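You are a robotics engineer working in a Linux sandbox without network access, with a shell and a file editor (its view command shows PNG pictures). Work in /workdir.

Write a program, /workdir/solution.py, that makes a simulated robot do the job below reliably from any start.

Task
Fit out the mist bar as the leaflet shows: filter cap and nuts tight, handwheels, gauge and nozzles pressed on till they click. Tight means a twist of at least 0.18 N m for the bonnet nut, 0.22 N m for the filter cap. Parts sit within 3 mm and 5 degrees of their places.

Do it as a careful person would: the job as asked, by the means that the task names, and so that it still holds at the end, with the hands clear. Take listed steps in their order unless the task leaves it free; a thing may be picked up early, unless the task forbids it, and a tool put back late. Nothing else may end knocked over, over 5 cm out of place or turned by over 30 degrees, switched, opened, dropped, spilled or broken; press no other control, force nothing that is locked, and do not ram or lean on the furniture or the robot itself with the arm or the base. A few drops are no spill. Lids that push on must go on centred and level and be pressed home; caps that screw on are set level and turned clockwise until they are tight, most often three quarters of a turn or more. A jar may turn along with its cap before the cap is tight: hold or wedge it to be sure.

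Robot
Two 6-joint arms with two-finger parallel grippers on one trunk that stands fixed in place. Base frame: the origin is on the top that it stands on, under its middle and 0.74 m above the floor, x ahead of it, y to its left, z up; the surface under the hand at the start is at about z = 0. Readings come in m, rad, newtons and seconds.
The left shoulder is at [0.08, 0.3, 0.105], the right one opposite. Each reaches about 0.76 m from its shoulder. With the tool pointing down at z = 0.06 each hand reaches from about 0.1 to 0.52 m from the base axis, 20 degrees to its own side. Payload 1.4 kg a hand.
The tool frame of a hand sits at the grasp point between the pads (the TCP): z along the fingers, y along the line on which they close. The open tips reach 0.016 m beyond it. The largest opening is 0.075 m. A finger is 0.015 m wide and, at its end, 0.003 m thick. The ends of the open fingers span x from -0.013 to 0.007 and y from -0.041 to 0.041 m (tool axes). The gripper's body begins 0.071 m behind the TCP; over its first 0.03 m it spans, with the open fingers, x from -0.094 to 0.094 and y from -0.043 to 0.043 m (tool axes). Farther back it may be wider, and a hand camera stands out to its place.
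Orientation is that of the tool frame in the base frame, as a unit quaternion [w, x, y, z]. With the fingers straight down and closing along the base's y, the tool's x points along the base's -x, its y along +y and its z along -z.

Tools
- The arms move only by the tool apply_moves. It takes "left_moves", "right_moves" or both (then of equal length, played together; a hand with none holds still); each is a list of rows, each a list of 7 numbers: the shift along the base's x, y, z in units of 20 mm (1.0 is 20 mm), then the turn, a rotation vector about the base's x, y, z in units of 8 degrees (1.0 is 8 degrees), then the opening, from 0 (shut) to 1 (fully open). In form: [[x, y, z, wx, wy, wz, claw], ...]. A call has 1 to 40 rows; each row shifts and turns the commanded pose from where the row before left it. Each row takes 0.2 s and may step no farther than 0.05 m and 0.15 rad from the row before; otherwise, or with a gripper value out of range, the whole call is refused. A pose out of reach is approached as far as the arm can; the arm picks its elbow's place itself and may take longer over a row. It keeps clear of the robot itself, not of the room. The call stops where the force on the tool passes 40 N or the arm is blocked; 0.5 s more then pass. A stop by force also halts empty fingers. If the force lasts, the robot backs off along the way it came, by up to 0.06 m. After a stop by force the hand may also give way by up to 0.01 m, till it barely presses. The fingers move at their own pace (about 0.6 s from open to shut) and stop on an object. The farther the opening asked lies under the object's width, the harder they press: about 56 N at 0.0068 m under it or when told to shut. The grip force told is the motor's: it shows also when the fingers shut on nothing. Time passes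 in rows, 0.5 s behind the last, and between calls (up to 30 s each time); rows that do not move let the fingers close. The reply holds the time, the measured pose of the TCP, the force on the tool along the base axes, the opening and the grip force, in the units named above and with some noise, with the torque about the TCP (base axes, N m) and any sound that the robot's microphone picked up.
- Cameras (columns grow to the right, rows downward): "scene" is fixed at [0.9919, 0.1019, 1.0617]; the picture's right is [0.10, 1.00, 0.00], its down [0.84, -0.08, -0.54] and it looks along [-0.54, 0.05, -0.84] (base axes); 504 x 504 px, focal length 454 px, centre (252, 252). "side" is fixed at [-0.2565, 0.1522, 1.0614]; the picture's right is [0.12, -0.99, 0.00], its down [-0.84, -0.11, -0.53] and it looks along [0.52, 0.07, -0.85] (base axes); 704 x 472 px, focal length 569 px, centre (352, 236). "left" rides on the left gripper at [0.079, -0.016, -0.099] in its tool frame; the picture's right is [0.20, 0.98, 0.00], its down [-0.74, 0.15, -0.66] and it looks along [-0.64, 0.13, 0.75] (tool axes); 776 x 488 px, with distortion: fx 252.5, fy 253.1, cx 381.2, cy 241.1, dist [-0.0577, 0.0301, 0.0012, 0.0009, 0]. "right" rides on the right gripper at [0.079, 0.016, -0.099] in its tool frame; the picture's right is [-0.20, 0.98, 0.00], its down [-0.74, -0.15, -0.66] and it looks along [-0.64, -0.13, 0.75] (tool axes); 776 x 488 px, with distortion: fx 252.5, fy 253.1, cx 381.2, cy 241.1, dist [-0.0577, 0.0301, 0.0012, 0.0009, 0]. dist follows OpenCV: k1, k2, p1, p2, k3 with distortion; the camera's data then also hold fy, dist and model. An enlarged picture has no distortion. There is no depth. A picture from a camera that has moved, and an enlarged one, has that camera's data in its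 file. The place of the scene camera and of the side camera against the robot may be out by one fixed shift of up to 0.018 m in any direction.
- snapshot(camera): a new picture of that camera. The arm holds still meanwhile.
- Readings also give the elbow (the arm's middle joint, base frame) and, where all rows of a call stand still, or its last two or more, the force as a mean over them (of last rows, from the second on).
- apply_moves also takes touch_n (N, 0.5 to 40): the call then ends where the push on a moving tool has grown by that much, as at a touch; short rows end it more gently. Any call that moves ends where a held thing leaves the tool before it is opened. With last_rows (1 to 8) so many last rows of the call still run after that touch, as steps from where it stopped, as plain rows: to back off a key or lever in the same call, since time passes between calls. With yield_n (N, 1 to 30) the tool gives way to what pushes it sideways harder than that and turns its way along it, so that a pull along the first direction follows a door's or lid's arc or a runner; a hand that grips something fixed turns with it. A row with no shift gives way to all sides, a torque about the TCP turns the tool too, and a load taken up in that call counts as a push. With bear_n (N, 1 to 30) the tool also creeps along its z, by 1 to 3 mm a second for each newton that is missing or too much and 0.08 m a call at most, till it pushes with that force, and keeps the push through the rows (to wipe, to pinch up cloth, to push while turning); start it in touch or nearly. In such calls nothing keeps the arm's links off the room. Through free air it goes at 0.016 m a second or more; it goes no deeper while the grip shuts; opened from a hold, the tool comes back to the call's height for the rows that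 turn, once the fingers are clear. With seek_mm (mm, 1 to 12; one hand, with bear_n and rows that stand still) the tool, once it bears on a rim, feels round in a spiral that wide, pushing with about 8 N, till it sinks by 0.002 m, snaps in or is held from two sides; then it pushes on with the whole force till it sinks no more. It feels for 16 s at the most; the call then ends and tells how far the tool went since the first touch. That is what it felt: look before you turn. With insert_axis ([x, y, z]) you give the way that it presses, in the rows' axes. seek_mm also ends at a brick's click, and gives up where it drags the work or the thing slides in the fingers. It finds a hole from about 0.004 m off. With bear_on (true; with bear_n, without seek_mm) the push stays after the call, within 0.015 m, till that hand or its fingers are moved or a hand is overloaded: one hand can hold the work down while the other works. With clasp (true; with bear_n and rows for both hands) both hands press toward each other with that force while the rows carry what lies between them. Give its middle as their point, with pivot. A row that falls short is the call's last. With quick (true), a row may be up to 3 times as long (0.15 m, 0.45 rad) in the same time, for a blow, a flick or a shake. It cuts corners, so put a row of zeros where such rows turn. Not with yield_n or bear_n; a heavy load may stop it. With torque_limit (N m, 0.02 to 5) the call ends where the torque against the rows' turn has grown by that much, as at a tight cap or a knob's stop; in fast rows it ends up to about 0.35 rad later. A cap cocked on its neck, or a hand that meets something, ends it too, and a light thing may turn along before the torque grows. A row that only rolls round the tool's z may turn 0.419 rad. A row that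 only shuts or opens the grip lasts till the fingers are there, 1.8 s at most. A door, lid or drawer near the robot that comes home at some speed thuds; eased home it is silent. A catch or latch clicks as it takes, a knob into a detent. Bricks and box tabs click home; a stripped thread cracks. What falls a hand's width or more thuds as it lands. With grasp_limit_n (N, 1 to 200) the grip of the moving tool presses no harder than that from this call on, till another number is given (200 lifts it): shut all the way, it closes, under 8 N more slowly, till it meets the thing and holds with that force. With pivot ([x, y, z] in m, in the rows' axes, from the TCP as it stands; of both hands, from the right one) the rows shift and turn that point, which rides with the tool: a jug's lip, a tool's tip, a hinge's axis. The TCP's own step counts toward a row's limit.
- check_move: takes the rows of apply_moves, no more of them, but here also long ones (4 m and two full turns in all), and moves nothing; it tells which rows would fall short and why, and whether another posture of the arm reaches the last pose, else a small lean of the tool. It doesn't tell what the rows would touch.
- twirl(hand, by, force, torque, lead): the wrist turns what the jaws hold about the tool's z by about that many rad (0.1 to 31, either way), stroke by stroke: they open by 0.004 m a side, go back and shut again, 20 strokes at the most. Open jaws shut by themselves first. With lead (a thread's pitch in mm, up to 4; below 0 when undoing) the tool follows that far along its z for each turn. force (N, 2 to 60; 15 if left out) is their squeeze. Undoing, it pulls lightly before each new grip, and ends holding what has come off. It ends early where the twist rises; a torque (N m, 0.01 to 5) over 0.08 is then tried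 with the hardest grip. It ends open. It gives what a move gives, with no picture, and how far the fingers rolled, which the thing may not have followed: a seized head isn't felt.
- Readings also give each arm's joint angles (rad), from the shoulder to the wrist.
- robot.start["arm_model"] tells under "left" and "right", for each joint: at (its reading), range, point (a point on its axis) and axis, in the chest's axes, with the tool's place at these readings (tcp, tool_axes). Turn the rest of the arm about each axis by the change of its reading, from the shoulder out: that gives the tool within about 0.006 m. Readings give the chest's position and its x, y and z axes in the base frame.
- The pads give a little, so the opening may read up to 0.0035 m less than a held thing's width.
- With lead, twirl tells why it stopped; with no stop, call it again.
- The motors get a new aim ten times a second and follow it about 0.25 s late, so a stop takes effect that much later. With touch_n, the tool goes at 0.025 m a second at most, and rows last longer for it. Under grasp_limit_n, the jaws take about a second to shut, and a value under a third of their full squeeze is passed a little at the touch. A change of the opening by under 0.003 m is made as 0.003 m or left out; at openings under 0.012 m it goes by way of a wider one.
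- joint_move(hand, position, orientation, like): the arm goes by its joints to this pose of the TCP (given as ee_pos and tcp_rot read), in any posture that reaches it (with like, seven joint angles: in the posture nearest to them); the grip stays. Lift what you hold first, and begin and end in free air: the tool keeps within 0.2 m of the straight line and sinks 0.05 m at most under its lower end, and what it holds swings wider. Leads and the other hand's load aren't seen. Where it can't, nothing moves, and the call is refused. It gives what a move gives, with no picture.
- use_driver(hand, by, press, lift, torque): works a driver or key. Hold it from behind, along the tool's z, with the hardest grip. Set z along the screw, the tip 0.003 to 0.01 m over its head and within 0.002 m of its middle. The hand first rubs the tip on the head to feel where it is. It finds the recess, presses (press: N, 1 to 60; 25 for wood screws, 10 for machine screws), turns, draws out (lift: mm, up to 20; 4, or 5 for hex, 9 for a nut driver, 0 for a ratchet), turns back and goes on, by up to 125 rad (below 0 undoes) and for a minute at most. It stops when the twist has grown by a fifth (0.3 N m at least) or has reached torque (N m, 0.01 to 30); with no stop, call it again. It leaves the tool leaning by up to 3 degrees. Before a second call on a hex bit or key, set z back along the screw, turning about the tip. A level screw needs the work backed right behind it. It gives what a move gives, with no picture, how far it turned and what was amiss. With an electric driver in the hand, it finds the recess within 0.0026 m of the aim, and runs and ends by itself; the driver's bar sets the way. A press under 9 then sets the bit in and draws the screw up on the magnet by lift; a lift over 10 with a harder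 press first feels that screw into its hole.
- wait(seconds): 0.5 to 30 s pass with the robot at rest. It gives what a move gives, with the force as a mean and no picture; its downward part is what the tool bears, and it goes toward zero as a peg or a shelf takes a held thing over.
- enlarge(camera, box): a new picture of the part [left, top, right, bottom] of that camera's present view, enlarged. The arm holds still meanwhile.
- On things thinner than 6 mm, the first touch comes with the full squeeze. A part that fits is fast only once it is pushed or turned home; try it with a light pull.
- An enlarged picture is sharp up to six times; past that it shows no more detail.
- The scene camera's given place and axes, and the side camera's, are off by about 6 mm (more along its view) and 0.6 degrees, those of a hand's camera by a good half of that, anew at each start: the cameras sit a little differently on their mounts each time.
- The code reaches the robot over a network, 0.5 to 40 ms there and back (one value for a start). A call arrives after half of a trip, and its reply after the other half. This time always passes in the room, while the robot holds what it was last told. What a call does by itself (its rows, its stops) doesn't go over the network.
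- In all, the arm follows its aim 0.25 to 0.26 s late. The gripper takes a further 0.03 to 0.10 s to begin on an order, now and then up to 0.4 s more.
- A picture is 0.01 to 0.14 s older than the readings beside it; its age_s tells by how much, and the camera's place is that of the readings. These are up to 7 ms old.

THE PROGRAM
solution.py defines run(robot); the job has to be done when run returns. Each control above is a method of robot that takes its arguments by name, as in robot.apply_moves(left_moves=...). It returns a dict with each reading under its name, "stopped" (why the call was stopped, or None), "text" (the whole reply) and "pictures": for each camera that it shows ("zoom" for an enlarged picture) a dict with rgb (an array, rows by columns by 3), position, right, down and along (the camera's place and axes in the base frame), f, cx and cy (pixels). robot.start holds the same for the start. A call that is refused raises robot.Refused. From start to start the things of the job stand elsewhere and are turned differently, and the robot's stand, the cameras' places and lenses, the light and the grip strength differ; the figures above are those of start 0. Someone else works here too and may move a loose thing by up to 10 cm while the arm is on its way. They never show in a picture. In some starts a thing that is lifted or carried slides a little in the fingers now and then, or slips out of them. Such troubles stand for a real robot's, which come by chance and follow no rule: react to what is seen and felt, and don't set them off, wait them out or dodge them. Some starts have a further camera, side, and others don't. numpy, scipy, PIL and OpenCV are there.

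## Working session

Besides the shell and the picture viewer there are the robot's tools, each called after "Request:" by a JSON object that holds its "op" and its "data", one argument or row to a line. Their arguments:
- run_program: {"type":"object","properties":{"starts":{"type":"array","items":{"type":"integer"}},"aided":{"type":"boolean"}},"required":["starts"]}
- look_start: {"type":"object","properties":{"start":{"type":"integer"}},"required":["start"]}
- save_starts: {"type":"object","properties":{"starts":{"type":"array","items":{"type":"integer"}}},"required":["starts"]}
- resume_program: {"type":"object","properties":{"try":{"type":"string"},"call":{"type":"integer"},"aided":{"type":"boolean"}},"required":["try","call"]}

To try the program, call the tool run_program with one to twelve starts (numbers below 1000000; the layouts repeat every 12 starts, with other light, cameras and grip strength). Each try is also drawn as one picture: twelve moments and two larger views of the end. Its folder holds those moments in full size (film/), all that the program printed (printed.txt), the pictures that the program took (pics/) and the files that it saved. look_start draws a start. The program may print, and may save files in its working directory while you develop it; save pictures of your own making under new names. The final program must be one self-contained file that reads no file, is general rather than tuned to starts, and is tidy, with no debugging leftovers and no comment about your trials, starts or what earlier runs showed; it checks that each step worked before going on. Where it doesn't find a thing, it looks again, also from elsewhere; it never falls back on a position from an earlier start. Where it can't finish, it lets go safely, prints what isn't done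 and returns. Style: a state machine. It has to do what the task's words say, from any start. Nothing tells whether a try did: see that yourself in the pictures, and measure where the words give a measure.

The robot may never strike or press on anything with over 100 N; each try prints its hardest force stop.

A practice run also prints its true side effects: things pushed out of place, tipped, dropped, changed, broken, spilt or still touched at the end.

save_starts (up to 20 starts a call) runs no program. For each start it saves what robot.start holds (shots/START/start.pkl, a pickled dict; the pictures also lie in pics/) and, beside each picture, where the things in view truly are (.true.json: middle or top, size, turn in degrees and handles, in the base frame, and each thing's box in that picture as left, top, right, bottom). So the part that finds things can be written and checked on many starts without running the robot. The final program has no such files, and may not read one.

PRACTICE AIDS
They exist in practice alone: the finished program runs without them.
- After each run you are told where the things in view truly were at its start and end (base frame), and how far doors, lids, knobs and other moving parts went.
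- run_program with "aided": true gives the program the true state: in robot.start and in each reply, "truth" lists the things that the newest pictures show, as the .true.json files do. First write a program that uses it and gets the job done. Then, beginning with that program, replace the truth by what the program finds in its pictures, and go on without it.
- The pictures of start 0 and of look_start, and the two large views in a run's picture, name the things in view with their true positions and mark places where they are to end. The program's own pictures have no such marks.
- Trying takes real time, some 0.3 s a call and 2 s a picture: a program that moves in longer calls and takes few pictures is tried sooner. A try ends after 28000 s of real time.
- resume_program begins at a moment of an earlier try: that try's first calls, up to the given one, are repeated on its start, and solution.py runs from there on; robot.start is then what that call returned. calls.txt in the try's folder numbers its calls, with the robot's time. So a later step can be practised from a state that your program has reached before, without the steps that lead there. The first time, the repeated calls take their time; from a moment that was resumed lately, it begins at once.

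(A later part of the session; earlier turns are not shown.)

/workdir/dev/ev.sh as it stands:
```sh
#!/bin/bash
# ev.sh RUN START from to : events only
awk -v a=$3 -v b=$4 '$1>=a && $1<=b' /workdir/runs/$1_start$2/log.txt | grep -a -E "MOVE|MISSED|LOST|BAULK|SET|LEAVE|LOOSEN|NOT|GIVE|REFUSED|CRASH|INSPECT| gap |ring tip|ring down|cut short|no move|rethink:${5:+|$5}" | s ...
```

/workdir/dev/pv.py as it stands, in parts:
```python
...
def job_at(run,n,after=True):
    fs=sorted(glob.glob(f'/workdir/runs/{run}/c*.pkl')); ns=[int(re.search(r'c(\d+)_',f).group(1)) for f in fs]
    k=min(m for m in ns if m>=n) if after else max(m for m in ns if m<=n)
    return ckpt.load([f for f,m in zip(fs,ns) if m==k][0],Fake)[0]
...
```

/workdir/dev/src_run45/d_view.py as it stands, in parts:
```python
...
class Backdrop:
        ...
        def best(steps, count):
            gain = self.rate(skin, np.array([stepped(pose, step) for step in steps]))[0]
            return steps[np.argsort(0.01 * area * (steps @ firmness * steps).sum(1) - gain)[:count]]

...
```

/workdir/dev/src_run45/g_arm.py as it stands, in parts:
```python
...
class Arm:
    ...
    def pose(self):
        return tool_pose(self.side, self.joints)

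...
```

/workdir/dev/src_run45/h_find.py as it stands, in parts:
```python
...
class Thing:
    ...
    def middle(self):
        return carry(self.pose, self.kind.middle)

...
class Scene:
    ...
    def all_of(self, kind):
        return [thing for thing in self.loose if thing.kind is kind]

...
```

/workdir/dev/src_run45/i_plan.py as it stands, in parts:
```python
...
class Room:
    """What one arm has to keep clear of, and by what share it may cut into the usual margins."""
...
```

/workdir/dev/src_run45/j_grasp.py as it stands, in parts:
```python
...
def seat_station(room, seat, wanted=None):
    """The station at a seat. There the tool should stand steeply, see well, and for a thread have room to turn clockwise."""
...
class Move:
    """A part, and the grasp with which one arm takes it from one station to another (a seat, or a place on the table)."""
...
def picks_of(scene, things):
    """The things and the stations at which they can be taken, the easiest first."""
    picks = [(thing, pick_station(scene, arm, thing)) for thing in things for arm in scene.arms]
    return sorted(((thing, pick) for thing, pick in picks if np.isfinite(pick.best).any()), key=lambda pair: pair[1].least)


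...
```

```bash
cd /workdir; dev/ev.sh 045 44 960 1400 | head -70; cat dev/sm.py; ls runs/045_start44 | grep -E "^s10[0-4]"
```

```text
975 INSPECT handwheel felt True seen True [0 0 -0] [0 -0] 
975 MOVE gauge [628 82 24] right tilt 52 cost 10 seat [-67. 0. 40]
982 gap 40 width 41 [-0. 0. 0. 0. -0 0. ]
1008 INSPECT gauge felt True seen True [0 1. 0] [-0 0] 
1008 MOVE blue nozzle [488 -345 9] right tilt 67 cost 4 table [206 -115 0. ]
1022 gap 18 width 20 [0. 0 0. 0 -0. 0]
1036 NOT THERE
1041 MOVE blue nozzle [243 -104 9] left tilt 67 cost 3 table [282 -16 0. ]
1056 gap 18 width 20 [0 -0 0 -0 -0 -0. ]
1070 MOVE blue nozzle [279 -15 40] left tilt 7 cost 5 table [207 -65 0. ]
1080 gap 18 width 20 [0. -0. 0. -0. -0. -0.]
1096 MOVE blue nozzle [208 -62 40] left tilt 7 cost 8 table [184 110. 0. ]
1109 gap 18 width 20 [0 0. -0. -0 -0 0]
1122 MOVE blue nozzle [185. 111. 40] left tilt 0 cost 9 table [232 -15 0. ]
1131 gap 18 width 20 [-0 0. -0 0 0 0]
1146 MOVE blue nozzle [232 -14 40] left tilt 7 cost 8 table [158 60 0. ]
1155 gap 18 width 20 [0. -0. -0. -0 -0 -0. ]
1168 MOVE blue nozzle [158 61 40] left tilt 0 cost 9 table [157 -64 0. ]
1178 gap 18 width 20 [0. -0. 0. -0 -0. -0]
1193 MOVE blue nozzle [157 -61 40] left tilt 30 cost 7 table [230 -190 0. ]
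1205 gap 18 width 20 [0. -0. 0. -0. -0. 0.]
1224 MOVE blue nozzle [229 -188 40] left tilt 37 cost 5 table [157 -39 0. ]
1236 gap 18 width 20 [-0 -0 0. -0 -0. -0]
1252 MOVE blue nozzle [156 -38 40] left tilt 7 cost 4 table [283. 8 0. ]
1262 gap 18 width 20 [0. -0. -0. -0. -0. -0.]
1277 MOVE blue nozzle [282 9 40] left tilt 7 cost 6 table [209 134 0. ]
1289 gap 18 width 20 [0. -0. -0. -0. -0. 0.]
1302 MOVE blue nozzle [211 134 40] left tilt 0 cost 3 table [157 -39 0. ]
1311 gap 18 width 20 [0. -0. -0. -0. -0. -0.]
1326 MOVE blue nozzle [158 -38 40] left tilt 7 cost 6 table [134 110 0. ]
1326 GIVE UP ['blue nozzle']
1326 MOVE orange nozzle [487 -738.  9] right tilt -40 cost 13 table [249 -665 0. ]
1335 gap 18 width 20 [-0. -0. -0. 0. 0. -0]
1337 rethink: cost 0 8
1353 NOT THERE
1358 MOVE orange nozzle [232 -695 9] right tilt 67 cost 9 table [149 -714 0. ]
1367 gap 18 width 20 [0 -0 0 -0 -0 0]
1381 MOVE orange nozzle [145 -716 40] right tilt 7 cost 0 seat [140. 66. 35]
1393 gap 18 width 20 [-0 -0 -0. -0 -0. -0]
"""sm.py RUN cols scale start:name ... : montage of debug shots"""
import sys,glob,os; sys.path.insert(0,'/workdir')
import cv2; from mont import mont
os.path.exists('/workdir/v/m.png') and os.remove('/workdir/v/m.png')
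ims=[]
for a in sys.argv[4:]:
    s,ns=a.split(':')
    for n in ns.split(','):
        num=''.join(c for c in n if c.isdigit()); tag=n[len(num):]
        for f in sorted(glob.glob(f'/workdir/runs/{sys.argv[1]}_start{s}/s{int(num):04d}_{tag}*.jpg')):
            ims.append(cv2.resize(cv2.imread(f),None,fx=float(sys.argv[3]),fy=float(sys.argv[3]),interpolation=cv2.INTER_AREA))
mont(ims,int(sys.argv[2]),'/workdir/v/m.png')
s1008_fitted.jpg
s1008_seat.jpg
s1013_pick.jpg
s1015_pick.jpg
s1024_held.jpg
s1027_held.jpg
s1046_pick.jpg
s1048_pick.jpg
```

```bash
cd /workdir; cat > dev/t112.py <<'E'
from pv import *
job=job_at('045_start44',1070); sc=job.scene; seat=job.seat
print(seat.kind.name, seat.pose[:3,3], (sc.bar@seat.pose)[:3,3], [ (t.middle*1e3).round() for t in sc.all_of(seat.kind)], [t.pose[:3,2].round(2) for t in sc.all_of(seat.kind)])
puts=[seat_station(Room(sc,arm),seat) for arm in sc.arms]
print([p.best.min() for p in puts])
for t,p in picks_of(sc,sc.all_of(seat.kind)):
    print(t.middle.round(3),p.arm.side,p.least,p.grasps is puts[0].grasps,[Move(t,p,q,seat).cost for q in puts if q.arm is p.arm and q.grasps is p.grasps])
E
cd dev; python t112.py; cat ckpt.py; cat ../src/c_models.py | sed -n 1,113p
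```

```text
blue nozzle [0.21   0.066  0.0353] [ 0.4129 -0.5027  0.0353] [array([ 476., -471.,    9.]), array([280., -16.,  40.])] [array([0.74, 0.67, 0.05]), array([ 0.02, -0.01,  1.  ])]
[np.float64(inf), np.float64(0.17134729863002354)]
[ 0.28  -0.016  0.04 ] left 0.04547930155656892 True [np.float64(inf)]
[ 0.476 -0.471  0.009] right 0.5698441132043726 True [np.float64(inf)]
"""Pickles job state, keeping the identity of module constants."""
import pickle,lib,numpy as np
def table():
    t={}
    for k in lib.FIXTURES+lib.PARTS: t['k'+k.name]=k; t['s'+k.name]=k.solids
    for i,st in enumerate(lib.STEPS):
        for j,s in enumerate(st): t[f'seat{i}{j}']=s
    return t
def station(d):
    o=lib.Station.__new__(lib.Station); o.__dict__.update(d); o.grasps.__dict__.setdefault('ways',np.zeros((1,4))); o.tools=o.pose@o.grasps.tools(o.skew); return o
def save(obj,path):
    ids={id(v):k for k,v in table().items()}
    class P(pickle.Pickler):
        def persistent_id(s,o):
            if id(o) in ids: return ids[id(o)]
            if type(o).__name__=='Spy' or getattr(o,'__name__','')=='Fake': return 'robot'
            if isinstance(o,lib.View) or (callable(o) and type(o).__name__=='function' and '<locals>' in o.__qualname__): return 'none'
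            if isinstance(o,np.ndarray) and o.dtype==np.uint8 and o.ndim==3: return 'img%d,%d'%o.shape[:2]
            if isinstance(o,lib.Grasps) and len(o.in_tool)>1:
                for k in lib.PARTS:
                    if lib.grasps_of(k) is o: return 'g'+k.name
        def reducer_override(s,o):
            if isinstance(o,lib.Station): return station,({k:v for k,v in o.__dict__.items() if k not in('tools','arm')},),{'arm':o.arm}
            return NotImplemented
    P(open(path,'wb')).dump(obj)
def load(path,robot=None):
    t=table()
    class U(pickle.Unpickler):
        def persistent_load(s,k):
            if k=='robot': return robot
            if k=='none': return None
            if k.startswith('img'): return np.zeros((*map(int,k[3:].split(',')),3),np.uint8)
            if k[0]=='g': return lib.grasps_of(t['k'+k[1:]])
            return t[k]
    o=U(open(path,'rb')).load()
    job=o[0] if isinstance(o,tuple) else None
    if job is not None and hasattr(job,'scene'): upgrade(job.scene)
    return o
def upgrade(sc):
    c=sc.calibration
    if len(c.state)==35:
        c.state=np.insert(c.state,[19,35],.0035); D=np.insert(np.insert(c.doubt,[19,35],0,0),[19,35],0,1); D[19,19]=D[36,36]=.0015**2; c.doubt=D
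    for a in sc.arms:
        if 'play' in a.__dict__: a.lag=a.__dict__.pop('play')/(np.array([3.5,1,.4,1,1,1.6])*1e-3)


# ---------------------------------------------------------------- the things of the job (sizes in mm)

class Kind:
    """A kind of loose thing: its shape, how many there are, the hue by which it is spotted and half the width of
    that spot, and the poses in which it rests on a level top."""

    def __init__(self, name, solids, count, hue, spot, rests, spacing):
        self.name, self.solids, self.count, self.rests = name, solids, count, rests
        self.hue, self.spot = HUES.index(hue), spot * MM
        self.skin = Skin(solids, spacing * MM)
        self.middle = (self.skin.points.min(0) + self.skin.points.max(0)) / 2
        self.reach = float(np.linalg.norm(self.skin.points - self.middle, axis=1).max())


class PartKind(Kind):
    """A turned part. `holds` are the round stretches (radius, from, to) by which it is gripped. Each of its `rests`, the
    usual one first, is the tilt of its axis and the height of its foot."""

    def __init__(self, name, outline, count, hue, spot, holds, rests):
        shape = Lathe(outline)
        self.radius, self.height = shape.rz.max(0)
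        self.holds = np.array(holds) * MM
        rests = [frame(rot_y(tilt * DEG), (0, 0, height * MM)) for tilt, height in rests]
        super().__init__(name, [shape], count, hue, spot, rests, 1.6 + self.radius / MM / 6)


def nozzle(colour):
    outline = [(0, 0, "black"), (3.9, 0), (4.9, 1), (4.9, 14.6), (7.9, 14.6), (7.9, 18.5), (5.8, 21.2), (5.8, 59.6, colour), (10, 59.6),
               (10, 72.8), (5, 79), (2.1, 79, "brass"), (2.1, 80.4), (0, 80.4)]
    return PartKind(colour + " nozzle", outline, 2, colour, 8, [(5.8, 22, 59), (10, 59.6, 72.8)], [(87.4, 7.3), (0, 0)])


SCREEN = PartKind("filter screen", [
    (0, 0, "yellow"), (15, 0), (15.4, 0.5), (15.4, 6.8), (14.6, 6.8, "mesh"), (14.6, 55.3, "yellow"), (15.4, 55.3), (15.4, 61.5),
    (15, 62), (11.3, 62, "brass bore"), (11.3, 55, "bore"), (11.3, 20), (0, 20)], 1, "yellow", 4, [(15.3, 0, 62)], [(0, 0), (90, 15.4)])
RING = PartKind("sealing ring", [
    (23.3, 0, "green side"), (27, 0), (27.5, 0.5), (27.5, 5.5, "green"), (27, 6), (23.3, 6, "green side"), (23.3, 0)],
    1, "green", 2.6, [], [(0, 0)])
CAP = PartKind("filter cap", [(22, 0, "black"), (27.2, 0), (27.2, 31), (26, 35.4, "black top"), (20.3, 38.4), (0, 38.4)],
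               1, "dark", 22, [(27.2, 0, 31)], [(0, 0), (180, 38.4), (90, 27.2)])
CARTRIDGE = PartKind("cartridge", [
    (0, 0, "steel"), (7, 0), (8, 1), (8, 6.3, "rubber"), (8, 8.2, "steel"), (8, 18.2, "rubber"), (8, 20.1, "steel"), (8, 25.6, "brass"),
    (11.3, 25.6), (11.3, 28.7), (5.9, 28.7), (5.9, 56.7), (4.6, 58), (0, 58)], 4, "yellow", 7, [(5.9, 29, 57), (8, 1, 25)], [(0, 0), (82.6, 7.9)])
NUT = PartKind("bonnet nut", [(13, 0, "black"), (18.1, 0), (18.1, 15, "black top"), (17.1, 16), (6.6, 16, "black"), (6.6, 12), (13, 12), (13, 0)],
               4, "dark", 10, [(18.1, 0, 15)], [(0, 0), (180, 16), (90, 18.1)])
WHEEL = PartKind("handwheel", [(6, 0, "red side"), (19, 0), (19, 12.7, "red"), (17.1, 15), (8, 15, "white"), (0, 15)],
                 4, "red", 7, [(19, 0, 12.7)], [(0, 0), (180, 15), (90, 19)])
GAUGE = PartKind("gauge", [
    (0, 0, "brass"), (3.8, 0), (4.8, 1), (4.8, 15.5), (7.9, 15.5), (7.9, 29.5, "chrome"), (20.8, 29.5), (20.8, 45.4, "grey"),
    (18.4, 46.8, "white"), (0, 46.8)], 1, "white", 9, [(20.8, 29.5, 45.4)], [(0, 0), (180, 46.8), (61, 4), (90, 20.8)])
BLUE, ORANGE = nozzle("blue"), nozzle("orange")

FILTER_AT, GAUGE_AT = (-135, 0), (-67, 0)
VALVES_AT = [(70 * i, 0) for i in range(4)]
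NOZZLES_AT = [((70 * i, 66), kind) for i, kind in enumerate((BLUE, ORANGE, ORANGE, BLUE))]


class Seat:
    """Where a part goes: its place on the bar, the heights of its foot at which it clears what stands there, enters
    and is home, and whether it is laid in, pressed or screwed."""

    def __init__(self, kind, at, over, entry, home, fixing):
        self.kind, self.pose, self.fixing = kind, at_mm(*at, home), fixing
        self.over, self.entry, self.home = over * MM, entry * MM, home * MM


STEPS = [[Seat(SCREEN, FILTER_AT, 85.7, 85.7, 40.2, "lay")], [Seat(RING, FILTER_AT, 102.5, 85.7, 66.2, "lay")],
         [Seat(CAP, FILTER_AT, 102.5, 85.7, 72, "screw")], [Seat(CARTRIDGE, at, 65.7, 65.7, 40.5, "lay") for at in VALVES_AT],
         [Seat(NUT, at, 98.7, 86.7, 57, "screw") for at in VALVES_AT], [Seat(WHEEL, at, 98.7, 98.7, 88.8, "press") for at in VALVES_AT],
         [Seat(GAUGE, GAUGE_AT, 55.7, 55.7, 40.5, "press")], [Seat(kind, at, 49.7, 49.7, 35.3, "press") for at, kind in NOZZLES_AT]]


def post(at, body, shoulder_z, neck, top, bore, depth, paint="grey"):
    inner = "bore" if paint == "grey" else paint + " bore"
    return Lathe([(0, 11.3, "grey"), (body, 11.3), (body, shoulder_z - 0.6), (body - 0.6, shoulder_z), (neck, shoulder_z + 0.01, paint),
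                  (neck, top - 0.6), (neck - 0.6, top), (bore + 1.3, top), (bore, top - 1.3, inner), (bore, top - depth),
                  (0, top - depth)], at_mm(*at))


BAR = [block((-179.5, 249.5), (-40, 94), (0, 11.3), "plate"), rod(11.3, (-135, 0, 23.8), (235, 0, 23.8), "grey"),
       post(FILTER_AT, 27.7, 66.2, 21.5, 85.7, 16.3, 45.5), post(GAUGE_AT, 12.7, 40.7, 11, 55.7, 5.3, 15.5, "brass"),
       *(post(at, 16.7, 52.2, 12.4, 65.7, 8.4, 25) for at in VALVES_AT),
       *(post(at, 11.7, 33.7, 11, 49.7, 5.3, 14.5, kind.name.split()[0]) for at, kind in NOZZLES_AT),
       *(rod(7.3, (x, 10, 22), (x, 66, 22), "grey") for x, _ in VALVES_AT)]
HOSE = [rod(9, a, b, "hose") for a, b in itertools.pairwise(
    [(-135, 20, 23.5), (-137, 65, 22), (-152, 100, 16), (-196, 155, 9), (-215, 220, 9), (-222, 340, 9)])]
WALL = [block((-900, 1000), (480, 560), (0, 900), "unknown"), block((-900, -765), (-900, 560), (0, 900), "unknown")]
BAR_SKIN = Skin(BAR, 14 * MM)
SHEET = Hull(list(itertools.product((-208, 208), (0, 4), (0, 298))), "paper", frame(rot_x(-30.2 * DEG), (0, 0, 7 * MM)))
EASEL = [block((-205, 205), (10, 200), (-10, 100), "unknown")]
LEAFLET = Kind("leaflet", [SHEET], 1, "white", 25, [np.eye(4)], 18)
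BIG_RACK = Kind("big rack", [block((-94, 94), (-55, 55), (0, 24), "wood")], 1, "wood", 22, [np.eye(4)], 9)
PEG = Lathe([(0, 20, "wood side"), (25, 20), (25, 28), (18.8, 28), (18.8, 33, "wood"), (17.8, 34), (0, 34)], at_mm(30, 0))
SMALL_RACK = Kind("ring rack", [block((-70, 70), (-31, 31), (0, 20), "wood"), PEG], 1, "wood", 18, [np.eye(4)], 7)
RACKS, PEG_STEP = (BIG_RACK, SMALL_RACK), 28 * MM
FIXTURES = (LEAFLET, *RACKS)
PARTS = (WHEEL, BLUE, ORANGE, SCREEN, CARTRIDGE, GAUGE, RING, CAP, NUT)

STAND = [rod(54, (0, 0, 0), (0, 0, 60), "unknown"), rod(40, (0, 0, 60), (0, 0, 110), "unknown"), rod(22, (0, 0, 100), (-325, 0, 1000), "unknown")]
ARM_FOOT = [block((-37, 37), (-101, 101), (0, 20), "unknown"), rod(40, (0, 0, 20), (0, 0, 105), "unknown")]
LIMBS = ((1, [rod(46, (0, 0, -35), (0, 0, 300), "unknown")]), (2, [rod(42, (-55, 0, -20), (-60, 0, 280), "unknown")]))
WRIST = [rod(60, (-35, 0, -260), (-35, 0, -70), "unknown"), rod(18, (0, 0, -115), (100, 0, -108), "unknown")]

FINGER_CUTS = ((14.2, 5.6, -6.5, -0.1, 2.9), (-12.6, 5.7, -29.6, 0.7, 7.7), (-56, 6.1, -66.9, 3.5, 25.6))
FINGERS = [(side, [(x, side * y, z) for z, front, back, inner, outer in FINGER_CUTS[k:k + 2] for x in (front, back) for y in (inner, outer)])
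           for side in (1, -1) for k in (0, 1)]
PALM = [block((-97, 10), (-70, 70), (-95, -55), "unknown"), block((-97, 0), (-50, 50), (-150, -95), "unknown")]


def fingers(gap):
    return [Hull(corners, "finger", frame(None, (0, side * gap / 2, 0))) for side, corners in FINGERS]
```

```bash
cd /workdir; cat src/f_room.py src/i_plan.py | grep -v "^$" | head -210
```

```text
# ---------------------------------------------------------------- clearance
def balls_along(start, end, radius, last=None):
    """Balls (middle and radius, from mm) that fill a rod or a cone."""
    last = radius if last is None else last
    count = 1 + math.ceil(norm(np.subtract(end, start)) / max(0.55 * (radius + last), 3.5))
    return np.linspace([*start, radius], [*end, last], count) * MM
FINGER_BALLS = np.concatenate([
    balls_along((6.5, 1.5, 14.5), (6.5, 2.5, -5), 1.6, 2.6), balls_along((0, 1.5, 14.5), (-3, 2.5, -5), 1.6, 2.6),
    balls_along((-6.5, 1.5, 14.5), (-23, 2.5, -5), 1.6, 2.6), balls_along((5, 4, -10), (4, 6, -25), 4, 6),
    balls_along((-25, 4, -10), (-36, 6, -25), 4, 6), balls_along((-10, 4, -10), (-16, 6, -25), 4, 6),
    balls_along((2, 9, -35), (0, 15, -54), 9, 14), balls_along((-44, 8, -36), (-88, 8, -60), 8, 7),
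    balls_along((-25, 15, -52), (-60, 15, -56), 14, 12), balls_along((6, 27, -60), (-88, 22, -61), 6)])
PALM_BALLS = np.concatenate([
    *(balls_along((x, -34, -80), (x, 34, -80), 14) for x in (-6, -32, -58, -81)),
    balls_along((-44, 0, -105), (-44, 0, -150), 31), balls_along((-80, 0, -100), (-80, 0, -106), 17)])
CAMERA_BALLS = np.concatenate([balls_along((-5, 4, -119), (72, 15, -112), 7), [[0.086, 0.017, -0.108, 0.016]]])
ARM_BALLS = ((1, balls_along((0, 0, 60), (0, 0, 264), 42)), (2, balls_along((-55, 0, 30), (-60, 0, 245), 36)),
             (3, balls_along((0, 0, 0), (0, 0, 74), 40)))
def hand_balls(side, gap):
    finger = FINGER_BALLS + [0, gap / 2, 0, 0]
    return np.r_[finger, finger * [1, -1, 1, 1], PALM_BALLS, CAMERA_BALLS * [1, -SIDES[side], 1, 1]]
def part_balls(kind):
    """Balls that roughly fill a part."""
    balls = []
    for radius, low, high in kind.solids[0].drums:
        size = np.clip((high - low) / 2, 3 * MM, radius)
        turn = np.arange(10) * math.pi / 5 if radius - size > 1.5 * MM else np.zeros(1)
        for z in np.linspace(min(low + size, (low + high) / 2), max(high - size, (low + high) / 2), math.ceil((high - low) / size / 1.5)):
            out = (radius - size) * (len(turn) > 1)
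            balls += [(out * math.cos(a), out * math.sin(a), z, radius - out) for a in turn]
    return np.array(balls)
def placed(poses, balls):
    """Balls carried to each of the poses."""
    middles = balls[:, :3] @ np.swapaxes(poses[..., :3, :3], -1, -2) + poses[..., None, :3, 3]
    return np.concatenate([middles, np.broadcast_to(balls[:, 3:], middles.shape[:-1] + (1,))], -1)
def arm_balls(side, joints, tool_balls):
    poses = link_poses(side, joints)
    return np.concatenate([placed(poses[-1], tool_balls)] + [placed(poses[i], balls) for i, balls in ARM_BALLS], -2)
class Obstacle:
    """A box (three half sizes) or a drum about its z (radius and half height), with a margin for doubt."""
    def __init__(self, pose, half, margin=0.0):
        self.pose, self.half, self.margin = pose, np.array(half, float), margin
        self.extent = np.abs(pose[:3, :3]) @ self.half[[0, -2, -1]] + margin
    def distance(self, points):
        local = (points - self.pose[:3, 3]) @ self.pose[:3, :3]
        if len(self.half) == 2:
            local = np.c_[np.hypot(local[:, 0], local[:, 1]), local[:, 2]]
        over = np.abs(local) - self.half
        return np.linalg.norm(np.maximum(over, 0), axis=1) + np.minimum(over.max(1), 0) - self.margin
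def obstacles_of(body, margin=0.0):
    found = []
    for solid in body.solids:
        pose = body.pose @ solid.pose
        if isinstance(solid, Hull):
            found.append(Obstacle(pose @ frame(None, solid.middle), np.ptp(solid.corners, axis=0) / 2, margin))
        else:
            found += [Obstacle(pose @ frame(None, (0, 0, (low + high) / 2)), (radius, (high - low) / 2), margin)
                      for radius, low, high in solid.drums]
    return found
def clearance(balls, obstacles, most=0.03):
    """The least distance between each set of balls and the obstacles, up to `most`."""
    flat = balls.reshape(-1, 4)
    least = np.full(len(flat), most)
    low, high = (flat[:, :3] - flat[:, 3:] - most).T.copy(), (flat[:, :3] + flat[:, 3:] + most).T.copy()
    lowest, highest = low.min(1), high.max(1)
    for obstacle in obstacles:
        a, b = obstacle.pose[:3, 3] - obstacle.extent, obstacle.pose[:3, 3] + obstacle.extent
        if (b < lowest).any() or (a > highest).any():
            continue
        near = np.flatnonzero((low[0] < b[0]) & (high[0] > a[0]) & (low[1] < b[1]) & (high[1] > a[1]) & (low[2] < b[2]))
        if len(near):
            least[near] = np.minimum(least[near], obstacle.distance(flat[near, :3]) - flat[near, 3])
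    return least.reshape(balls.shape[:-1]).min(-1)
def height_over_table(balls):
    return (balls[..., 2] - balls[..., 3]).min(-1)
# ---------------------------------------------------------------- routes
PARKED = np.array([0, -0.72, 1.85, 1.44, 0, 0])
STAND_GUARD = obstacles_of(Body(STAND[:2], np.eye(4)), 3 * MM) + obstacles_of(Body(STAND[2:], np.eye(4)), 0.014)
def foot_guard(side):
    """The room round an arm's foot that the robot keeps its hands out of."""
    foot = frame(None, shoulder(side) * [1, 1, 0])
    return [Obstacle(foot, (0.031, 0.108, 0.053)), Obstacle(foot, (0.037, 0.101, 0.02), 3 * MM), Obstacle(foot, (0, 0.093), 0.058)]
class Room:
    """What one arm has to keep clear of, and by what share it may cut into the usual margins."""
    def __init__(self, scene, arm, leave_out=(), slack=0.0):
        self.scene, self.arm, self.side, self.slack = scene, arm, arm.side, slack
        other = scene.other(arm)
        links = link_poses(other.side, other.joints)
        bodies = [Body(PALM + WRIST + fingers(OPEN), links[-1])] + [Body(solids, links[i]) for i, solids in LIMBS]
        self.robot = [obstacle for body in bodies for obstacle in obstacles_of(body, 0.03)] + STAND_GUARD + foot_guard(other.side)
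        self.foot = foot_guard(arm.side)
        bar = scene.bar
        self.things = obstacles_of(Body(BAR, bar)) + obstacles_of(Body(HOSE + WALL, bar), 3 * MM)
        for thing in scene.fitted:
            self.things += [] if thing in leave_out else obstacles_of(Body(thing.solids, bar @ thing.pose))
        for thing in scene.loose:
            self.things += [] if thing in leave_out else obstacles_of(thing, 0.6 * thing.blur + 2 * MM * (thing.kind is LEAFLET))
        if not scene.all_of(LEAFLET):
            self.things += obstacles_of(Body(LEAFLET.solids, bar @ at_mm(40, 150)), 0.04) + obstacles_of(Body(LEAFLET.solids, bar @ at_mm(40, 220)), 0.06)
    def from_robot(self, joints, tool_balls):
        """The clearance between the hand and the rest of the robot, which goes by its readings."""
        joints = joints - self.arm.bias(0)
        links = link_poses(self.side, joints)
        hand = placed(links[-1], tool_balls)
        local = (hand[..., :3] - links[1][..., None, :3, 3]) @ links[1][..., :3, :3]
        local[..., 2] -= np.clip(local[..., 2], 0, 0.26)
        own = (np.linalg.norm(local + [7 * MM, 0, 0], axis=-1) - hand[..., 3] - 0.047).min(-1)
        return np.minimum(own, np.minimum(clearance(hand, self.foot, 0.05), clearance(arm_balls(self.side, joints, tool_balls), self.robot, 0.05)))
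    def clear(self, joints, tool_balls):
        """The clearance of each set of joint angles from things, and its height over the table."""
        balls = arm_balls(self.side, joints, tool_balls)
        return (np.minimum(clearance(balls, self.things), self.from_robot(joints, tool_balls) + 8 * MM),
                height_over_table(balls[..., :len(tool_balls), :]) - self.scene.floor)
    def tool_balls(self):
        arm = self.arm
        balls = hand_balls(self.side, max(arm.gap, arm.opening))
        return np.r_[balls, placed(arm.held.in_tool, part_balls(arm.held.kind))] if arm.held else balls
    def route(self, start, goal):
        """Joint angles to pass on a free way between two sets of them, or None."""
        balls, chance = self.tool_balls(), np.random.default_rng(0)
        ends = np.array([start, goal])
        spare, places = np.minimum(*self.clear(ends, balls)), tool_pose(self.side, ends)[:, :3, 3]
        def free(a, b, widening):
            joints = np.linspace(a, b, 2 + int(np.abs(b - a) @ [40, 40, 35, 20, 15, 10]))
            away = np.linalg.norm(tool_pose(self.side, joints)[:, None, :3, 3] - places, axis=-1)
            needed = np.minimum((spare - 1.5 * MM + widening * np.maximum(away - 0.01, 0)).min(1), 0.022)
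            return (np.minimum(*self.clear(joints, balls)) > needed).all()
        def way_out(end, attempt):
            if attempt == 0:
                return self.arm.solve(self.arm.raised(tool_pose(self.side, end), 0.06))[0]
            if attempt < 5:
                return end - [0, 0.12 * attempt, 0, 0, 0, 0]
            return (end + (PARKED - end) * [0, 1, 1, 1, 1, 1] * chance.uniform(0, 0.9)
                    + chance.normal([0, -0.1, -0.15, 0, 0, 0], [0.2, 0.15, 0.3, 0.2, 0.2, 0.3]))
        if free(start, goal, 0.17):
            return [goal]
        exits = [[[start]], [[goal]]]
        for widening, attempt in itertools.product((0.17, 0.08, 0.02), range(40)):
            for found, others in zip(exits, exits[::-1]):
                stem = found[min(attempt % 2, len(found) - 1)]
                way = stem + [np.clip(way_out(stem[-1], attempt), LOWEST + 0.08, HIGHEST - 0.08)]
                if free(*way[-2:], widening):
                    found.append(way)
                    for other in others[:1] + others[1:][-3:]:
                        if free(way[-1], other[-1], widening):
                            return (way + other[::-1] if found is exits[0] else other + way[::-1])[1:]
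        return None
    def permits(self, *legs):
        """Tells whether the arm may follow some legs. Near its own body the robot is asked."""
        return self.from_robot(self.arm.rows_of(legs), self.tool_balls()).min() > 0.03 or self.arm.reaches(*legs)
    def travel(self, goal, onward=(), **options):
        """Takes the arm to joint angles by a free way, if it may go on from there along some legs. Tells whether it got there."""
        legs = [(via, FAST) for via in self.route(self.arm.joints, goal) or ()]
        return bool(legs) and self.permits(*legs, *onward) and self.arm.follow(*legs, **options)
    def outlooks(self, chance, count=400):
        """Postures, high and clear of everything, from which the hand may look at the table."""
        joints = chance.uniform([-1.7, -0.6, 0.6, 0.6, -0.7, -1.9], [1.7, 1.0, 2.3, 1.45, 0.7, 1.9], (count, 6))
        joints = joints[tool_pose(self.side, joints)[:, 2, 2] < -0.45]
        beside, height = self.clear(joints, self.tool_balls())
        return joints[(beside > 0.028) & (height > 0.025) & (height + self.scene.floor > 0.1)]
    def camera_view(self, joints):
        return View(self.arm.lens, tool_pose(self.side, joints) @ self.arm.camera_in_tool())
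```

```bash
cd /workdir; cat src/g_arm.py | grep -v "^$"
```

```text
# ---------------------------------------------------------------- arms
VERBOSE = False  #D
OPEN, STRETCHED = 0.075, 0.65
FAST, SLOW = 0.04, 0.01
STIFFNESS = np.array([80.0, 80, 80, 10, 10, 10])
FRICTION, FRICTION_PER_LOAD = np.array([8, 5, 9, 10, 12, 11]) * MM, np.array([2, 2, 1.5, 7, 7, 7]) * MM
FLEX = np.array([1.1, 1.0, 3.0, 5.0]) * MM
PLAY, SAG = np.array([1.5, 1, 0.4, 1, 1, 1.6]) * MM, np.array([0, -2, -2, -2, 0, 0]) * MM
class Calibration:
    """A Kalman filter for the place of the bar, and for each arm's joint offsets, camera mount, give under load and play at the base."""
    def __init__(self):
        self.state = np.r_[np.zeros(3), np.zeros(12), FLEX, PLAY[0], np.zeros(12), FLEX, PLAY[0]]
        self.loosen()
    def loosen(self):
        arm = [0.01, 0.012, 0.02, 0.03, 0.03, 0.06] + [0.004] * 3 + [0.006] * 3 + [0.0004, 0.0005, 0.003, 0.003, 0.0011]
        self.doubt = np.diag(np.r_[0.02, 0.02, 0.06, arm, arm] ** 2)
    def of(self, side, state=None):
        return (self.state if state is None else state)[3:].reshape(2, -1)[int(side == "right")]
    def bar(self, state=None):
        x, y, yaw = (self.state if state is None else state)[:3]
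        return frame(rot_z(yaw), (x, y, 0))
    def slopes(self, pose_of):
        """How a pose, given as a function of the state, changes with it."""
        pose = pose_of(self.state)
        return np.array([step_between(pose, pose_of(self.state + step)) for step in np.eye(len(self.state)) * 1e-6]).T / 1e-6
    def learn(self, view, solids, seen, others, noise, guess, least=0.45):
        """Fits solids to a view; `seen` gives their pose as a function of the state. Returns the fit if it is sound."""
        pose, slopes = seen(self.state), self.slopes(seen)
        doubt = slopes @ self.doubt @ slopes.T + noise
        reach = np.clip(2.5 * math.sqrt(np.linalg.eigvalsh(doubt[:3, :3])[-1]), 2 * MM, 0.014)
        fit = Fit(view, Body(solids, pose), others, doubt, reach, guess(pose, reach))
        if fit.match < least or fit.points < 30:
            return None
        softening = np.linalg.inv(np.eye(6) + fit.knowledge @ noise)
        self.doubt = np.linalg.inv(np.linalg.inv(self.doubt) + slopes.T @ softening @ fit.knowledge @ slopes)
        self.doubt = (self.doubt + self.doubt.T) / 2
        self.state = self.state + self.doubt @ slopes.T @ softening @ fit.evidence
        return fit
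class Arm:
    """One arm. Poses and joint angles are the true ones as far as the calibration knows them; the aim that is
    sent to the motors leads them by each joint's sag, friction and play."""
    def __init__(self, robot, side, calibration):
        self.robot, self.side, self.calibration = robot, side, calibration
        self.lens = robot.start["pictures"][side]
        self.read, self.lag = None, np.zeros(6)
        self.stickiness, self.push = np.ones(6), np.zeros(6)
        self.take(robot.start)
        self.aim, self.opening, self.adrift, self.heard = self.read.copy(), OPEN, False, ""
        self.mount = inverse(tool_pose(side, self.read)) @ picture_pose(self.lens)
        self.held, self.failures = None, []
    def take(self, reply):
        """Keeps the readings of a reply."""
        side, sign = self.side, -SIDES[self.side]
        q = reply[side + "_joint angles"]
        rough = np.array([sign * q[0], q[1], q[3], q[4], sign * (q[5] - math.pi / 2), sign * q[6]])
        slopes = jacobian(side, rough)[:3]
        read = rough + slopes.T @ np.linalg.solve(slopes @ slopes.T + 0.12 ** 2 * np.eye(3), reply[side + "_ee_pos"] - tool_pose(side, rough)[:3, 3])
        if self.read is not None:
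            self.lag = np.clip(self.lag - (read - self.read) / np.maximum(self.play(), 0.4 * MM), -1, 1)
        self.read, self.gap = read, reply[side + "_finger_gap"]
        self.wrench = np.r_[reply[side + "_contact_force"], reply[side + "_torque"]]
        self.reply = reply
    def play(self, state=None):
        """How far each joint stays behind its reading once it moves; `lag` is the share of that which is taken up."""
        return np.r_[self.calibration.of(self.side, state)[16], PLAY[1:]]
    def bias(self, torques, state=None):
        """How far the joints are beyond their readings when they bear these torques."""
        own = self.calibration.of(self.side, state)
        return own[:6] + np.r_[0, own[12:16], 0] * torques
    def true(self, reading, state=None):
        read, lag = reading
        return read + lag * self.play(state) + self.bias(gravity(self.side, read), state)
    @property
    def joints(self):
        return self.read + self.lag * self.play() + self.bias(gravity(self.side, self.read) - torques_for(self.side, self.read, self.push))
    @property
    def pose(self):
        return tool_pose(self.side, self.joints)
    def camera_in_tool(self, state=None):
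        return stepped(self.mount, self.calibration.of(self.side, state)[6:12])
    def camera(self, reading, state=None):
        return tool_pose(self.side, self.true(reading, state)) @ self.camera_in_tool(state)
    def row(self, step):
        return np.r_[step / np.repeat([0.02, 8 * DEG], 3), self.opening / OPEN].tolist()
    def rows_to(self, aims):
        rows, last = [], self.aim
        for aim in aims:
            span = step_between(*tool_pose(self.side, np.array([last, aim])))
            count = 1 + int(max(norm(span[:3]) / 0.042, norm(span[3:]) / 0.13, np.abs(aim - last).max() / 0.2))
            poses = tool_pose(self.side, np.linspace(last, aim, count + 1))
            rows += [self.row(step_between(a, b)) for a, b in itertools.pairwise(poses)]
            last = aim
        return rows
    def solve(self, poses):
        """The joint angles for tool poses, and how far inside the motors' ranges they are (below 0: out of reach)."""
        joints, beyond = solve_joints(self.side, poses)
        return joints, self.inside(joints) - beyond
    def inside(self, joints):
        reading = joints - self.bias(0)
        return np.minimum(reading - LOWEST, HIGHEST - reading).min(-1)
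    def raised(self, tools, by):
        """Tool poses so much higher. With the arm nearly stretched they swing up about its shoulder, to stay within reach."""
        joints, far = self.solve(tools)[0], np.linalg.norm(tools[..., :2, 3] - shoulder(self.side)[:2], axis=-1) - LINKS[1, 0]
        swung = by * np.interp(joints[..., 2], (0.9, 1.3), (1, 0))
        joints[..., 1] -= swung / far
        return frames(np.eye(3), np.multiply.outer(by - swung, UP)) @ tool_pose(self.side, joints)
    def anchor(self):
        """Tells the motors their aim outright, as after a call that was cut short it is unknown."""
        pose = tool_pose(self.side, self.aim)
        turn = np.roll(Rotation.from_matrix(pose[:3, :3]).as_quat(), 1)
        with contextlib.suppress(self.robot.Refused):
            self.take(self.robot.joint_move(hand=self.side, position=pose[:3, 3].tolist(), orientation=turn.tolist(),
                                            like=self.reply[self.side + "_joint angles"]))
            self.adrift = False
    def send(self, aims, opening=None, **options):
        """Plays aims (joint angles as read) as rows. Tells whether all of them were played."""
        if self.adrift:
            self.anchor()
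        aims = np.clip(aims, LOWEST - [0, 0, 0.07, 0, 0, 0], HIGHEST)
        self.opening = self.opening if opening is None else float(np.clip(opening, 0, OPEN))
        rows, self.aim = self.rows_to(aims), aims[-1]
        for first in range(0, len(rows), 40):
            reply = self.robot.apply_moves(**{self.side + "_moves": rows[first:first + 40]}, **options)
            self.take(reply)
            self.heard += " ".join(line for line in reply["text"].splitlines() if "heard" in line)
            if reply["stopped"] or "out of reach" in reply["text"]:
                note('cut short:', reply['stopped'], [l for l in reply['text'].splitlines() if 'reach' in l])  #D
                self.aim, self.adrift, self.push = self.read.copy(), True, np.zeros(6)
                return False
        return True
    def rows_of(self, legs):
        """The joint angles, row by row, along legs: each is a path of joint angles and its pace in metres a row."""
        goals = [self.joints]
        for path, pace in legs:
            goals += list(eased(self.side, np.r_[goals[-1:], np.atleast_2d(path)], pace))
        return np.array(goals)
    def leads(self, goals, pushes):
        """The aims that take the joints through some goals while the tool pushes, and for the last of them each joint's
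        friction, the way it goes and the angle at which it took that way."""
        aims, last, turned, way, slack = [], goals[0], goals[0], np.zeros(6), -self.lag
        for goal, push in zip(goals[1:], pushes):
            moved = np.abs(goal - last) > 1.5 * MM
            turned = np.where(moved & (np.sign(goal - last) != way), last, turned)
            way, last = np.where(moved, np.sign(goal - last), way), np.where(moved, goal, last)
            slack = np.where(way == 0, slack, way)
            load = torques_for(self.side, goal, push)
            borne = gravity(self.side, goal) - load
            aims.append(goal - self.bias(borne) + SAG + slack * self.play() + way * self.friction(borne) + load / STIFFNESS)
        return aims, self.friction(borne), way, turned
    def reaches(self, *legs):
        """Asks the robot whether it would follow some legs without meeting itself."""
        if self.adrift:
            self.anchor()
        aims = np.array(self.leads(self.rows_of(legs), itertools.repeat(np.zeros(6)))[0])
        poses = tool_pose(self.side, np.r_[[self.aim], aims[::-(1 + len(aims) // 40)][::-1]])
        rows = [self.row(step_between(a, b)) for a, b in itertools.pairwise(poses)]
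        return "every row is in reach" in self.robot.check_move(**{self.side + "_moves": rows})["text"]
    def follow(self, *legs, rest=2, free=True, push=(0,) * 6, **options):
        """Goes along legs while its push (a force, and its moment about the base's origin) changes to the one given.
        In free air it learns the joints' friction."""
        goals, push = list(self.rows_of(legs)), np.array(push, float)
        ramp = 1 + int(norm(push[:3] - self.push[:3]) / 3)
        goals += goals[-1:] * max(ramp + 1 - len(goals), 0)
        aims, friction, way, turned = self.leads(goals, [self.push + (push - self.push) * min(row / ramp, 1) for row in range(1, len(goals))])
        self.push = push
        played = self.send(aims + aims[-1:] * rest + [aims[-1] - way * friction], **options)
        short = (goals[-1] - self.joints) * (np.abs(goals[-1] - turned) > 12 * MM) * np.abs(way)
        note('   short', short * 1e3, 'way', way.astype(int), 'free' if free else '') if VERBOSE else 0  #D
        if played and free and goals[-1][2] > 1.1 and legs and legs[-1][1] < FAST:
            self.stickiness = np.clip(self.stickiness * (1 + 0.08 * way * np.clip(short, -8 * MM, 8 * MM) / friction), 0.7, 1.4)
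        return played
    def exerted(self):  #D
        return np.linalg.lstsq(jacobian(self.side, self.joints).T, STIFFNESS * (self.aim - self.read - SAG), rcond=1e-3)[0]  #D
  #D
    def dip(self, point, depth):
        """Lowers a point of the tool by the shoulder joint alone, step by step till it is there or stands on something.
        The other joints stick and keep it on its way."""
        top, first, slope = carry(self.pose, point)[2], self.joints[1], -self.slopes(point)[2, 1]
        friction, aim = self.friction(gravity(self.side, self.read))[1], self.aim.copy()
        aim[1] = self.read[1] + SAG[1] + 0.7 * friction
        for _ in range(16):
            sunk = top - carry(self.pose, point)[2]
            wrist_gave, shoulder_lags = (self.joints[1] - first) * slope - sunk, ((aim - self.read - SAG)[1] - 1.25 * friction) * slope
            if depth - sunk < 0.6 * MM or wrist_gave > 1.3 * MM or shoulder_lags > 3 * MM:
                break
            aim[1] += np.clip(0.85 * (depth - sunk), 1.2 * MM, 3 * MM) / slope
            if not self.send([aim] * 2):
                return
        note('   dip', depth * 1e3, 'left', (depth - sunk) * 1e3, 'gave', wrist_gave * 1e3, 'calls', _, 'lead', (aim - self.read - SAG)[1] / friction)  #D
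        aim[1] = self.read[1] + SAG[1]
        self.send([aim])
    def friction(self, torques):
        """By how much the aim has to lead each joint to move it while it bears these torques."""
        return (FRICTION + FRICTION_PER_LOAD * np.abs(torques)) * self.stickiness
    def doubt_in_height(self, tool):
        """By how much the shoulder's friction may leave the tool above or below a pose."""
        joints = self.solve(tool)[0]
        return 2 * MM + self.friction(gravity(self.side, joints))[1] * abs(jacobian(self.side, joints)[2, 1]) / 2
    def slopes(self, point):
        """How a point of the tool moves with each joint."""
        slopes = jacobian(self.side, self.joints)
        return slopes[:3] + np.cross(slopes[3:].T, self.pose[:3, :3] @ point).T
    def line_to(self, pose, start=None):
        """The joint angles along a straight line to a pose of the tool."""
        start = self.pose if start is None else start
        span = step_between(start, pose)
        count = 1 + int(max(norm(span[:3]) / 0.004, norm(span[3:]) / 0.04))
        return solve_joints(self.side, np.array([stepped(start, span * (i + 1) / count) for i in range(count)]))[0]
    def go(self, pose, pace=0.015, **options):
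        return self.follow((self.line_to(pose), pace), **options)
    def unswung(self, pose, point):
        """A pose, leaned a little about a point of the tool where that spares a move of the base joint, which moves coarsely."""
        swing, wrist, pivot = self.joints[0], carry(pose, -TCP), carry(pose, point)
        sideways = np.array([-math.sin(swing), math.cos(swing), 0])
        axis = np.cross(wrist - pivot, sideways)
        lean = -axis * ((wrist - shoulder(self.side)) @ sideways) / (axis @ axis)
        return frame(rot_vec(lean), pivot) @ shifted(pose, -pivot) if norm(lean) < 1.3 * DEG else pose
    def nudge(self, point, goal, within):
        """Turns the wrist, which moves more finely than the arm, till a dip would take a point of the tool to a goal."""
        misses = [np.inf] * 2
        for _ in range(6):
            slopes, miss = self.slopes(point)[:, [1, 3, 4]], goal - carry(self.pose, point)
            turn = np.linalg.solve(slopes.T @ slopes + 0.01 ** 2 * np.eye(3), slopes.T @ miss)[1:]
            misses.append(norm(miss - slopes[:, 0] * miss[2] / slopes[2, 0]))
            if misses[-1] < within or misses[-1] > 0.9 * misses[-3] > 2 * within:
                break
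            if not self.follow((self.joints + np.r_[0, 0, 0, np.clip(turn, -0.03, 0.03), 0], FAST)):
                break
        return misses[-1] < within
    def creep(self, point, goal):
        """Lowers a point of the tool to a goal by small joint moves of the shoulder and the wrist, as rows make the
        nearly stretched arm jump. Tells whether it got there."""
        for _ in range(40):
            slopes, miss = self.slopes(point)[:, [1, 4]], goal - carry(self.pose, point)
            lengths = np.linalg.norm(slopes, axis=0)
            left = np.maximum(np.linalg.lstsq(slopes, miss, rcond=None)[0] * lengths, [0, -1])
            note('   creep', miss * 1e3, left * 1e3, self.read[1:5] * 1e3, (self.aim - self.read)[1:5] * 1e3)  #D
            if np.abs(left).max() < 1.5 * MM or (self.aim - self.read)[1] > 0.08:
                break
            step = np.sign(left) * np.clip(0.3 * np.abs(left), MM, 4 * MM) * (np.abs(left) > MM)
            self.aim = self.aim + np.eye(6)[:, [1, 4]] @ (step / lengths)
            self.anchor()
        return np.abs(left).max() < 4 * MM
    def grip(self, opening, **options):
        """Works the fingers while the arm stands still."""
        self.send([self.aim] * 3, opening, **options)
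    def look(self, points=None, margin=0.01, closest=6):
        """A picture from the hand, enlarged on some points (`closest` times at most) if any are given."""
        height, width = self.lens["rgb"].shape[:2]
        reading = (self.read, self.lag)
        pose = self.camera(reading)
        low, high = np.zeros(2), np.array([width, height], float)
        if points is not None:
            local = carry(inverse(pose), np.atleast_2d(points))
            depth = np.maximum(local[:, 2:], 0.03)
            slope = np.clip(local[:, :2] / depth, -1.5, 1.5)
            square = (slope ** 2).sum(1, keepdims=True)
            k1, k2 = self.lens["dist"][:2]
            pixels = slope * (1 + k1 * square + k2 * square ** 2) * self.lens["f"] + [self.lens["cx"], self.lens["cy"]]
            rim = margin / depth * self.lens["f"]
            first, last = (pixels - rim).min(0), (pixels + rim).max(0)
            half = high / 2 * np.clip(((last - first) / high).max(), 1 / closest, 1)
            middle = np.clip((first + last) / 2, half, high - half)
            low, high = np.maximum(middle - half, 0), np.minimum(middle + half, high)
        reply = self.robot.enlarge(camera=self.side, box=[*map(float, low), *map(float, high)])
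        view = View(reply["pictures"]["zoom"], pose)
        view.arm, view.reading, view.gap, view.zoom = self, reading, self.gap, width / (high - low)[0]
        return view
def pushing(point, force):
    """A downward push at a point."""
    return -force * np.r_[UP, np.cross(point, UP)]
def eased(side, path, pace):
    """The rows that lead along a path of joint angles, beginning and ending gently."""
    travel = np.linalg.norm(np.diff(tool_pose(side, path)[:, :3, 3], axis=0), axis=1)
    along = np.r_[0, np.cumsum(np.maximum(travel, 0.3 * np.linalg.norm(np.diff(path, axis=0), axis=1)) + 1e-9)]
    count = math.ceil(along[-1] / pace) + 2 * (along[-1] > pace)
    steps = np.minimum(np.minimum(np.arange(count) + 1, count - np.arange(count)), 3)
    return np.array([np.interp(np.cumsum(steps) / steps.sum() * along[-1], along, angles) for angles in path.T]).T
def picture_pose(picture):
    axes = np.c_[picture["right"], picture["down"], picture["along"]]
    return frame(Rotation.from_matrix(axes).as_matrix(), picture["position"])
```

```bash
cd /workdir; echo 37; dev/ev.sh 045 37 1380 1900 | grep -v " gap " | head -50; echo 42; dev/ev.sh 045 42 1040 1260 | grep -v " gap " | head -30
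```

```text
37
1443 INSPECT orange nozzle felt True seen True [0 -0 1] [-0 0] TRUE [-4. -5.] z[ 35. 116.] yaw 162 tilt 3
1443 MOVE blue nozzle [438 263 9] right tilt -37 cost 8 table [160 109 0. ]
1447 NOT THERE
1451 MOVE blue nozzle [437 263 9] right tilt -38 cost 11 table [160 109 0. ]
1475 rethink: cost 0 8
1488 MOVE blue nozzle [160 110 40] right tilt 7 cost 10 table [209 -166 0. ]
1499 rethink: cost 0 8
1510 MOVE blue nozzle [211. -167 40] right tilt 7 cost 3 table [185 34. 0. ]
1533 MOVE blue nozzle [186 33 40] right tilt 7 cost 9 table [160 -115 0. ]
1556 MOVE blue nozzle [161. -116 40] right tilt 0 cost 5 table [160 34 0. ]
1580 MOVE blue nozzle [160 34 40] right tilt 0 cost 12 table [160 -115 0. ]
1606 MOVE blue nozzle [161 -117 40] right tilt 7 cost 5 table [185 59. 0. ]
1618 rethink: cost 0 8
1630 MOVE blue nozzle [187 58 40] right tilt 7 cost 10 table [160 -90 0. ]
1642 rethink: cost 0 8
1653 MOVE blue nozzle [160 -92 40] right tilt 7 cost 3 table [160 84 0. ]
1677 MOVE blue nozzle [162 84 40] right tilt 67 cost 15 table [198 -78 7]
1705 MOVE blue nozzle [161 -92 9] right tilt 67 cost 3 table [185 59. 0. ]
1732 MOVE blue nozzle [184 60 40] right tilt -7 cost 6 table [334 -216 0. ]
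1732 GIVE UP ['blue nozzle']
1732 MOVE orange nozzle [492 -10 9] right tilt 112 cost 20 table [543 -181 7]
1747 rethink: cost inf 8.25
1747 SET ASIDE
1761 MOVE orange nozzle [458 -242 9] right tilt 67 cost 6 table [309 -216 0. ]
1786 MOVE orange nozzle [309 -215 40] right tilt -60 cost 3 table [135 -65 0. ]
1814 MOVE orange nozzle [138 -66 40] right tilt -30 cost 4 table [235 -66 0. ]
1842 NOT THERE
1847 MOVE orange nozzle [259 -43 9] left tilt -52 cost 6 table [185 -91. 0. ]
1874 cut short: None ["left hand out of reach, approached as far as the arm can: row 5 (row 5: the arm wo
1877 cut short: None ["left hand out of reach, approached as far as the arm can: row 1 (row 1: the arm wo
1882 MOVE orange nozzle [185 -86 40] left tilt 7 cost 0 seat [70. 66. 35]
42
1053 INSPECT gauge felt True seen True [0 -0 1] [0 0] 
1053 MOVE blue nozzle [134 -427 9] right tilt 52 cost 8 seat [0. 66. 35]
1095 INSPECT blue nozzle felt True seen True [0 -0 0. ] [-0 0] TRUE [1. 1.] z[ 35. 115.] yaw -139 tilt 1
1095 no move for blue nozzle []
1139 GIVE UP ['blue nozzle']
1139 MOVE orange nozzle [571. -508 9] right tilt 67 cost 4 table [204 -562 0. ]
1153 rethink: cost 0 8
1165 MOVE orange nozzle [209 -560 40] right tilt 7 cost 0 seat [70. 66. 35]
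1203 INSPECT orange nozzle felt True seen True [-0 -0 0] [0 0] TRUE [ 2. -0.] z[ 35. 115.] yaw -88 tilt 0
1203 MOVE orange nozzle [462. -361 9] right tilt -82 cost 18 table [165 -754 7]
1219 rethink: cost inf 8
1219 SET ASIDE
1219 LEAVE
1223 LOOSEN
1224 MOVE orange nozzle [462 -358 13] right tilt -45 cost 11 table [229 -512 0. ]
1228 NOT THERE
1232 MOVE orange nozzle [462 -358 13] right tilt -52 cost 13 table [179 -562 0. ]
1236 MOVE orange nozzle [463 -365. 16] right tilt -82 cost 16 table [188 -624.  7]
1240 MOVE orange nozzle [461 -367 13] right tilt -52 cost 14 table [229 -512 0. ]
1244 MOVE orange nozzle [463 -365 15] right tilt -82 cost 16 table [216 -522 7]
1248 MOVE orange nozzle [461 -362 13] right tilt -67 cost 13 table [205 -137 0. ]
```

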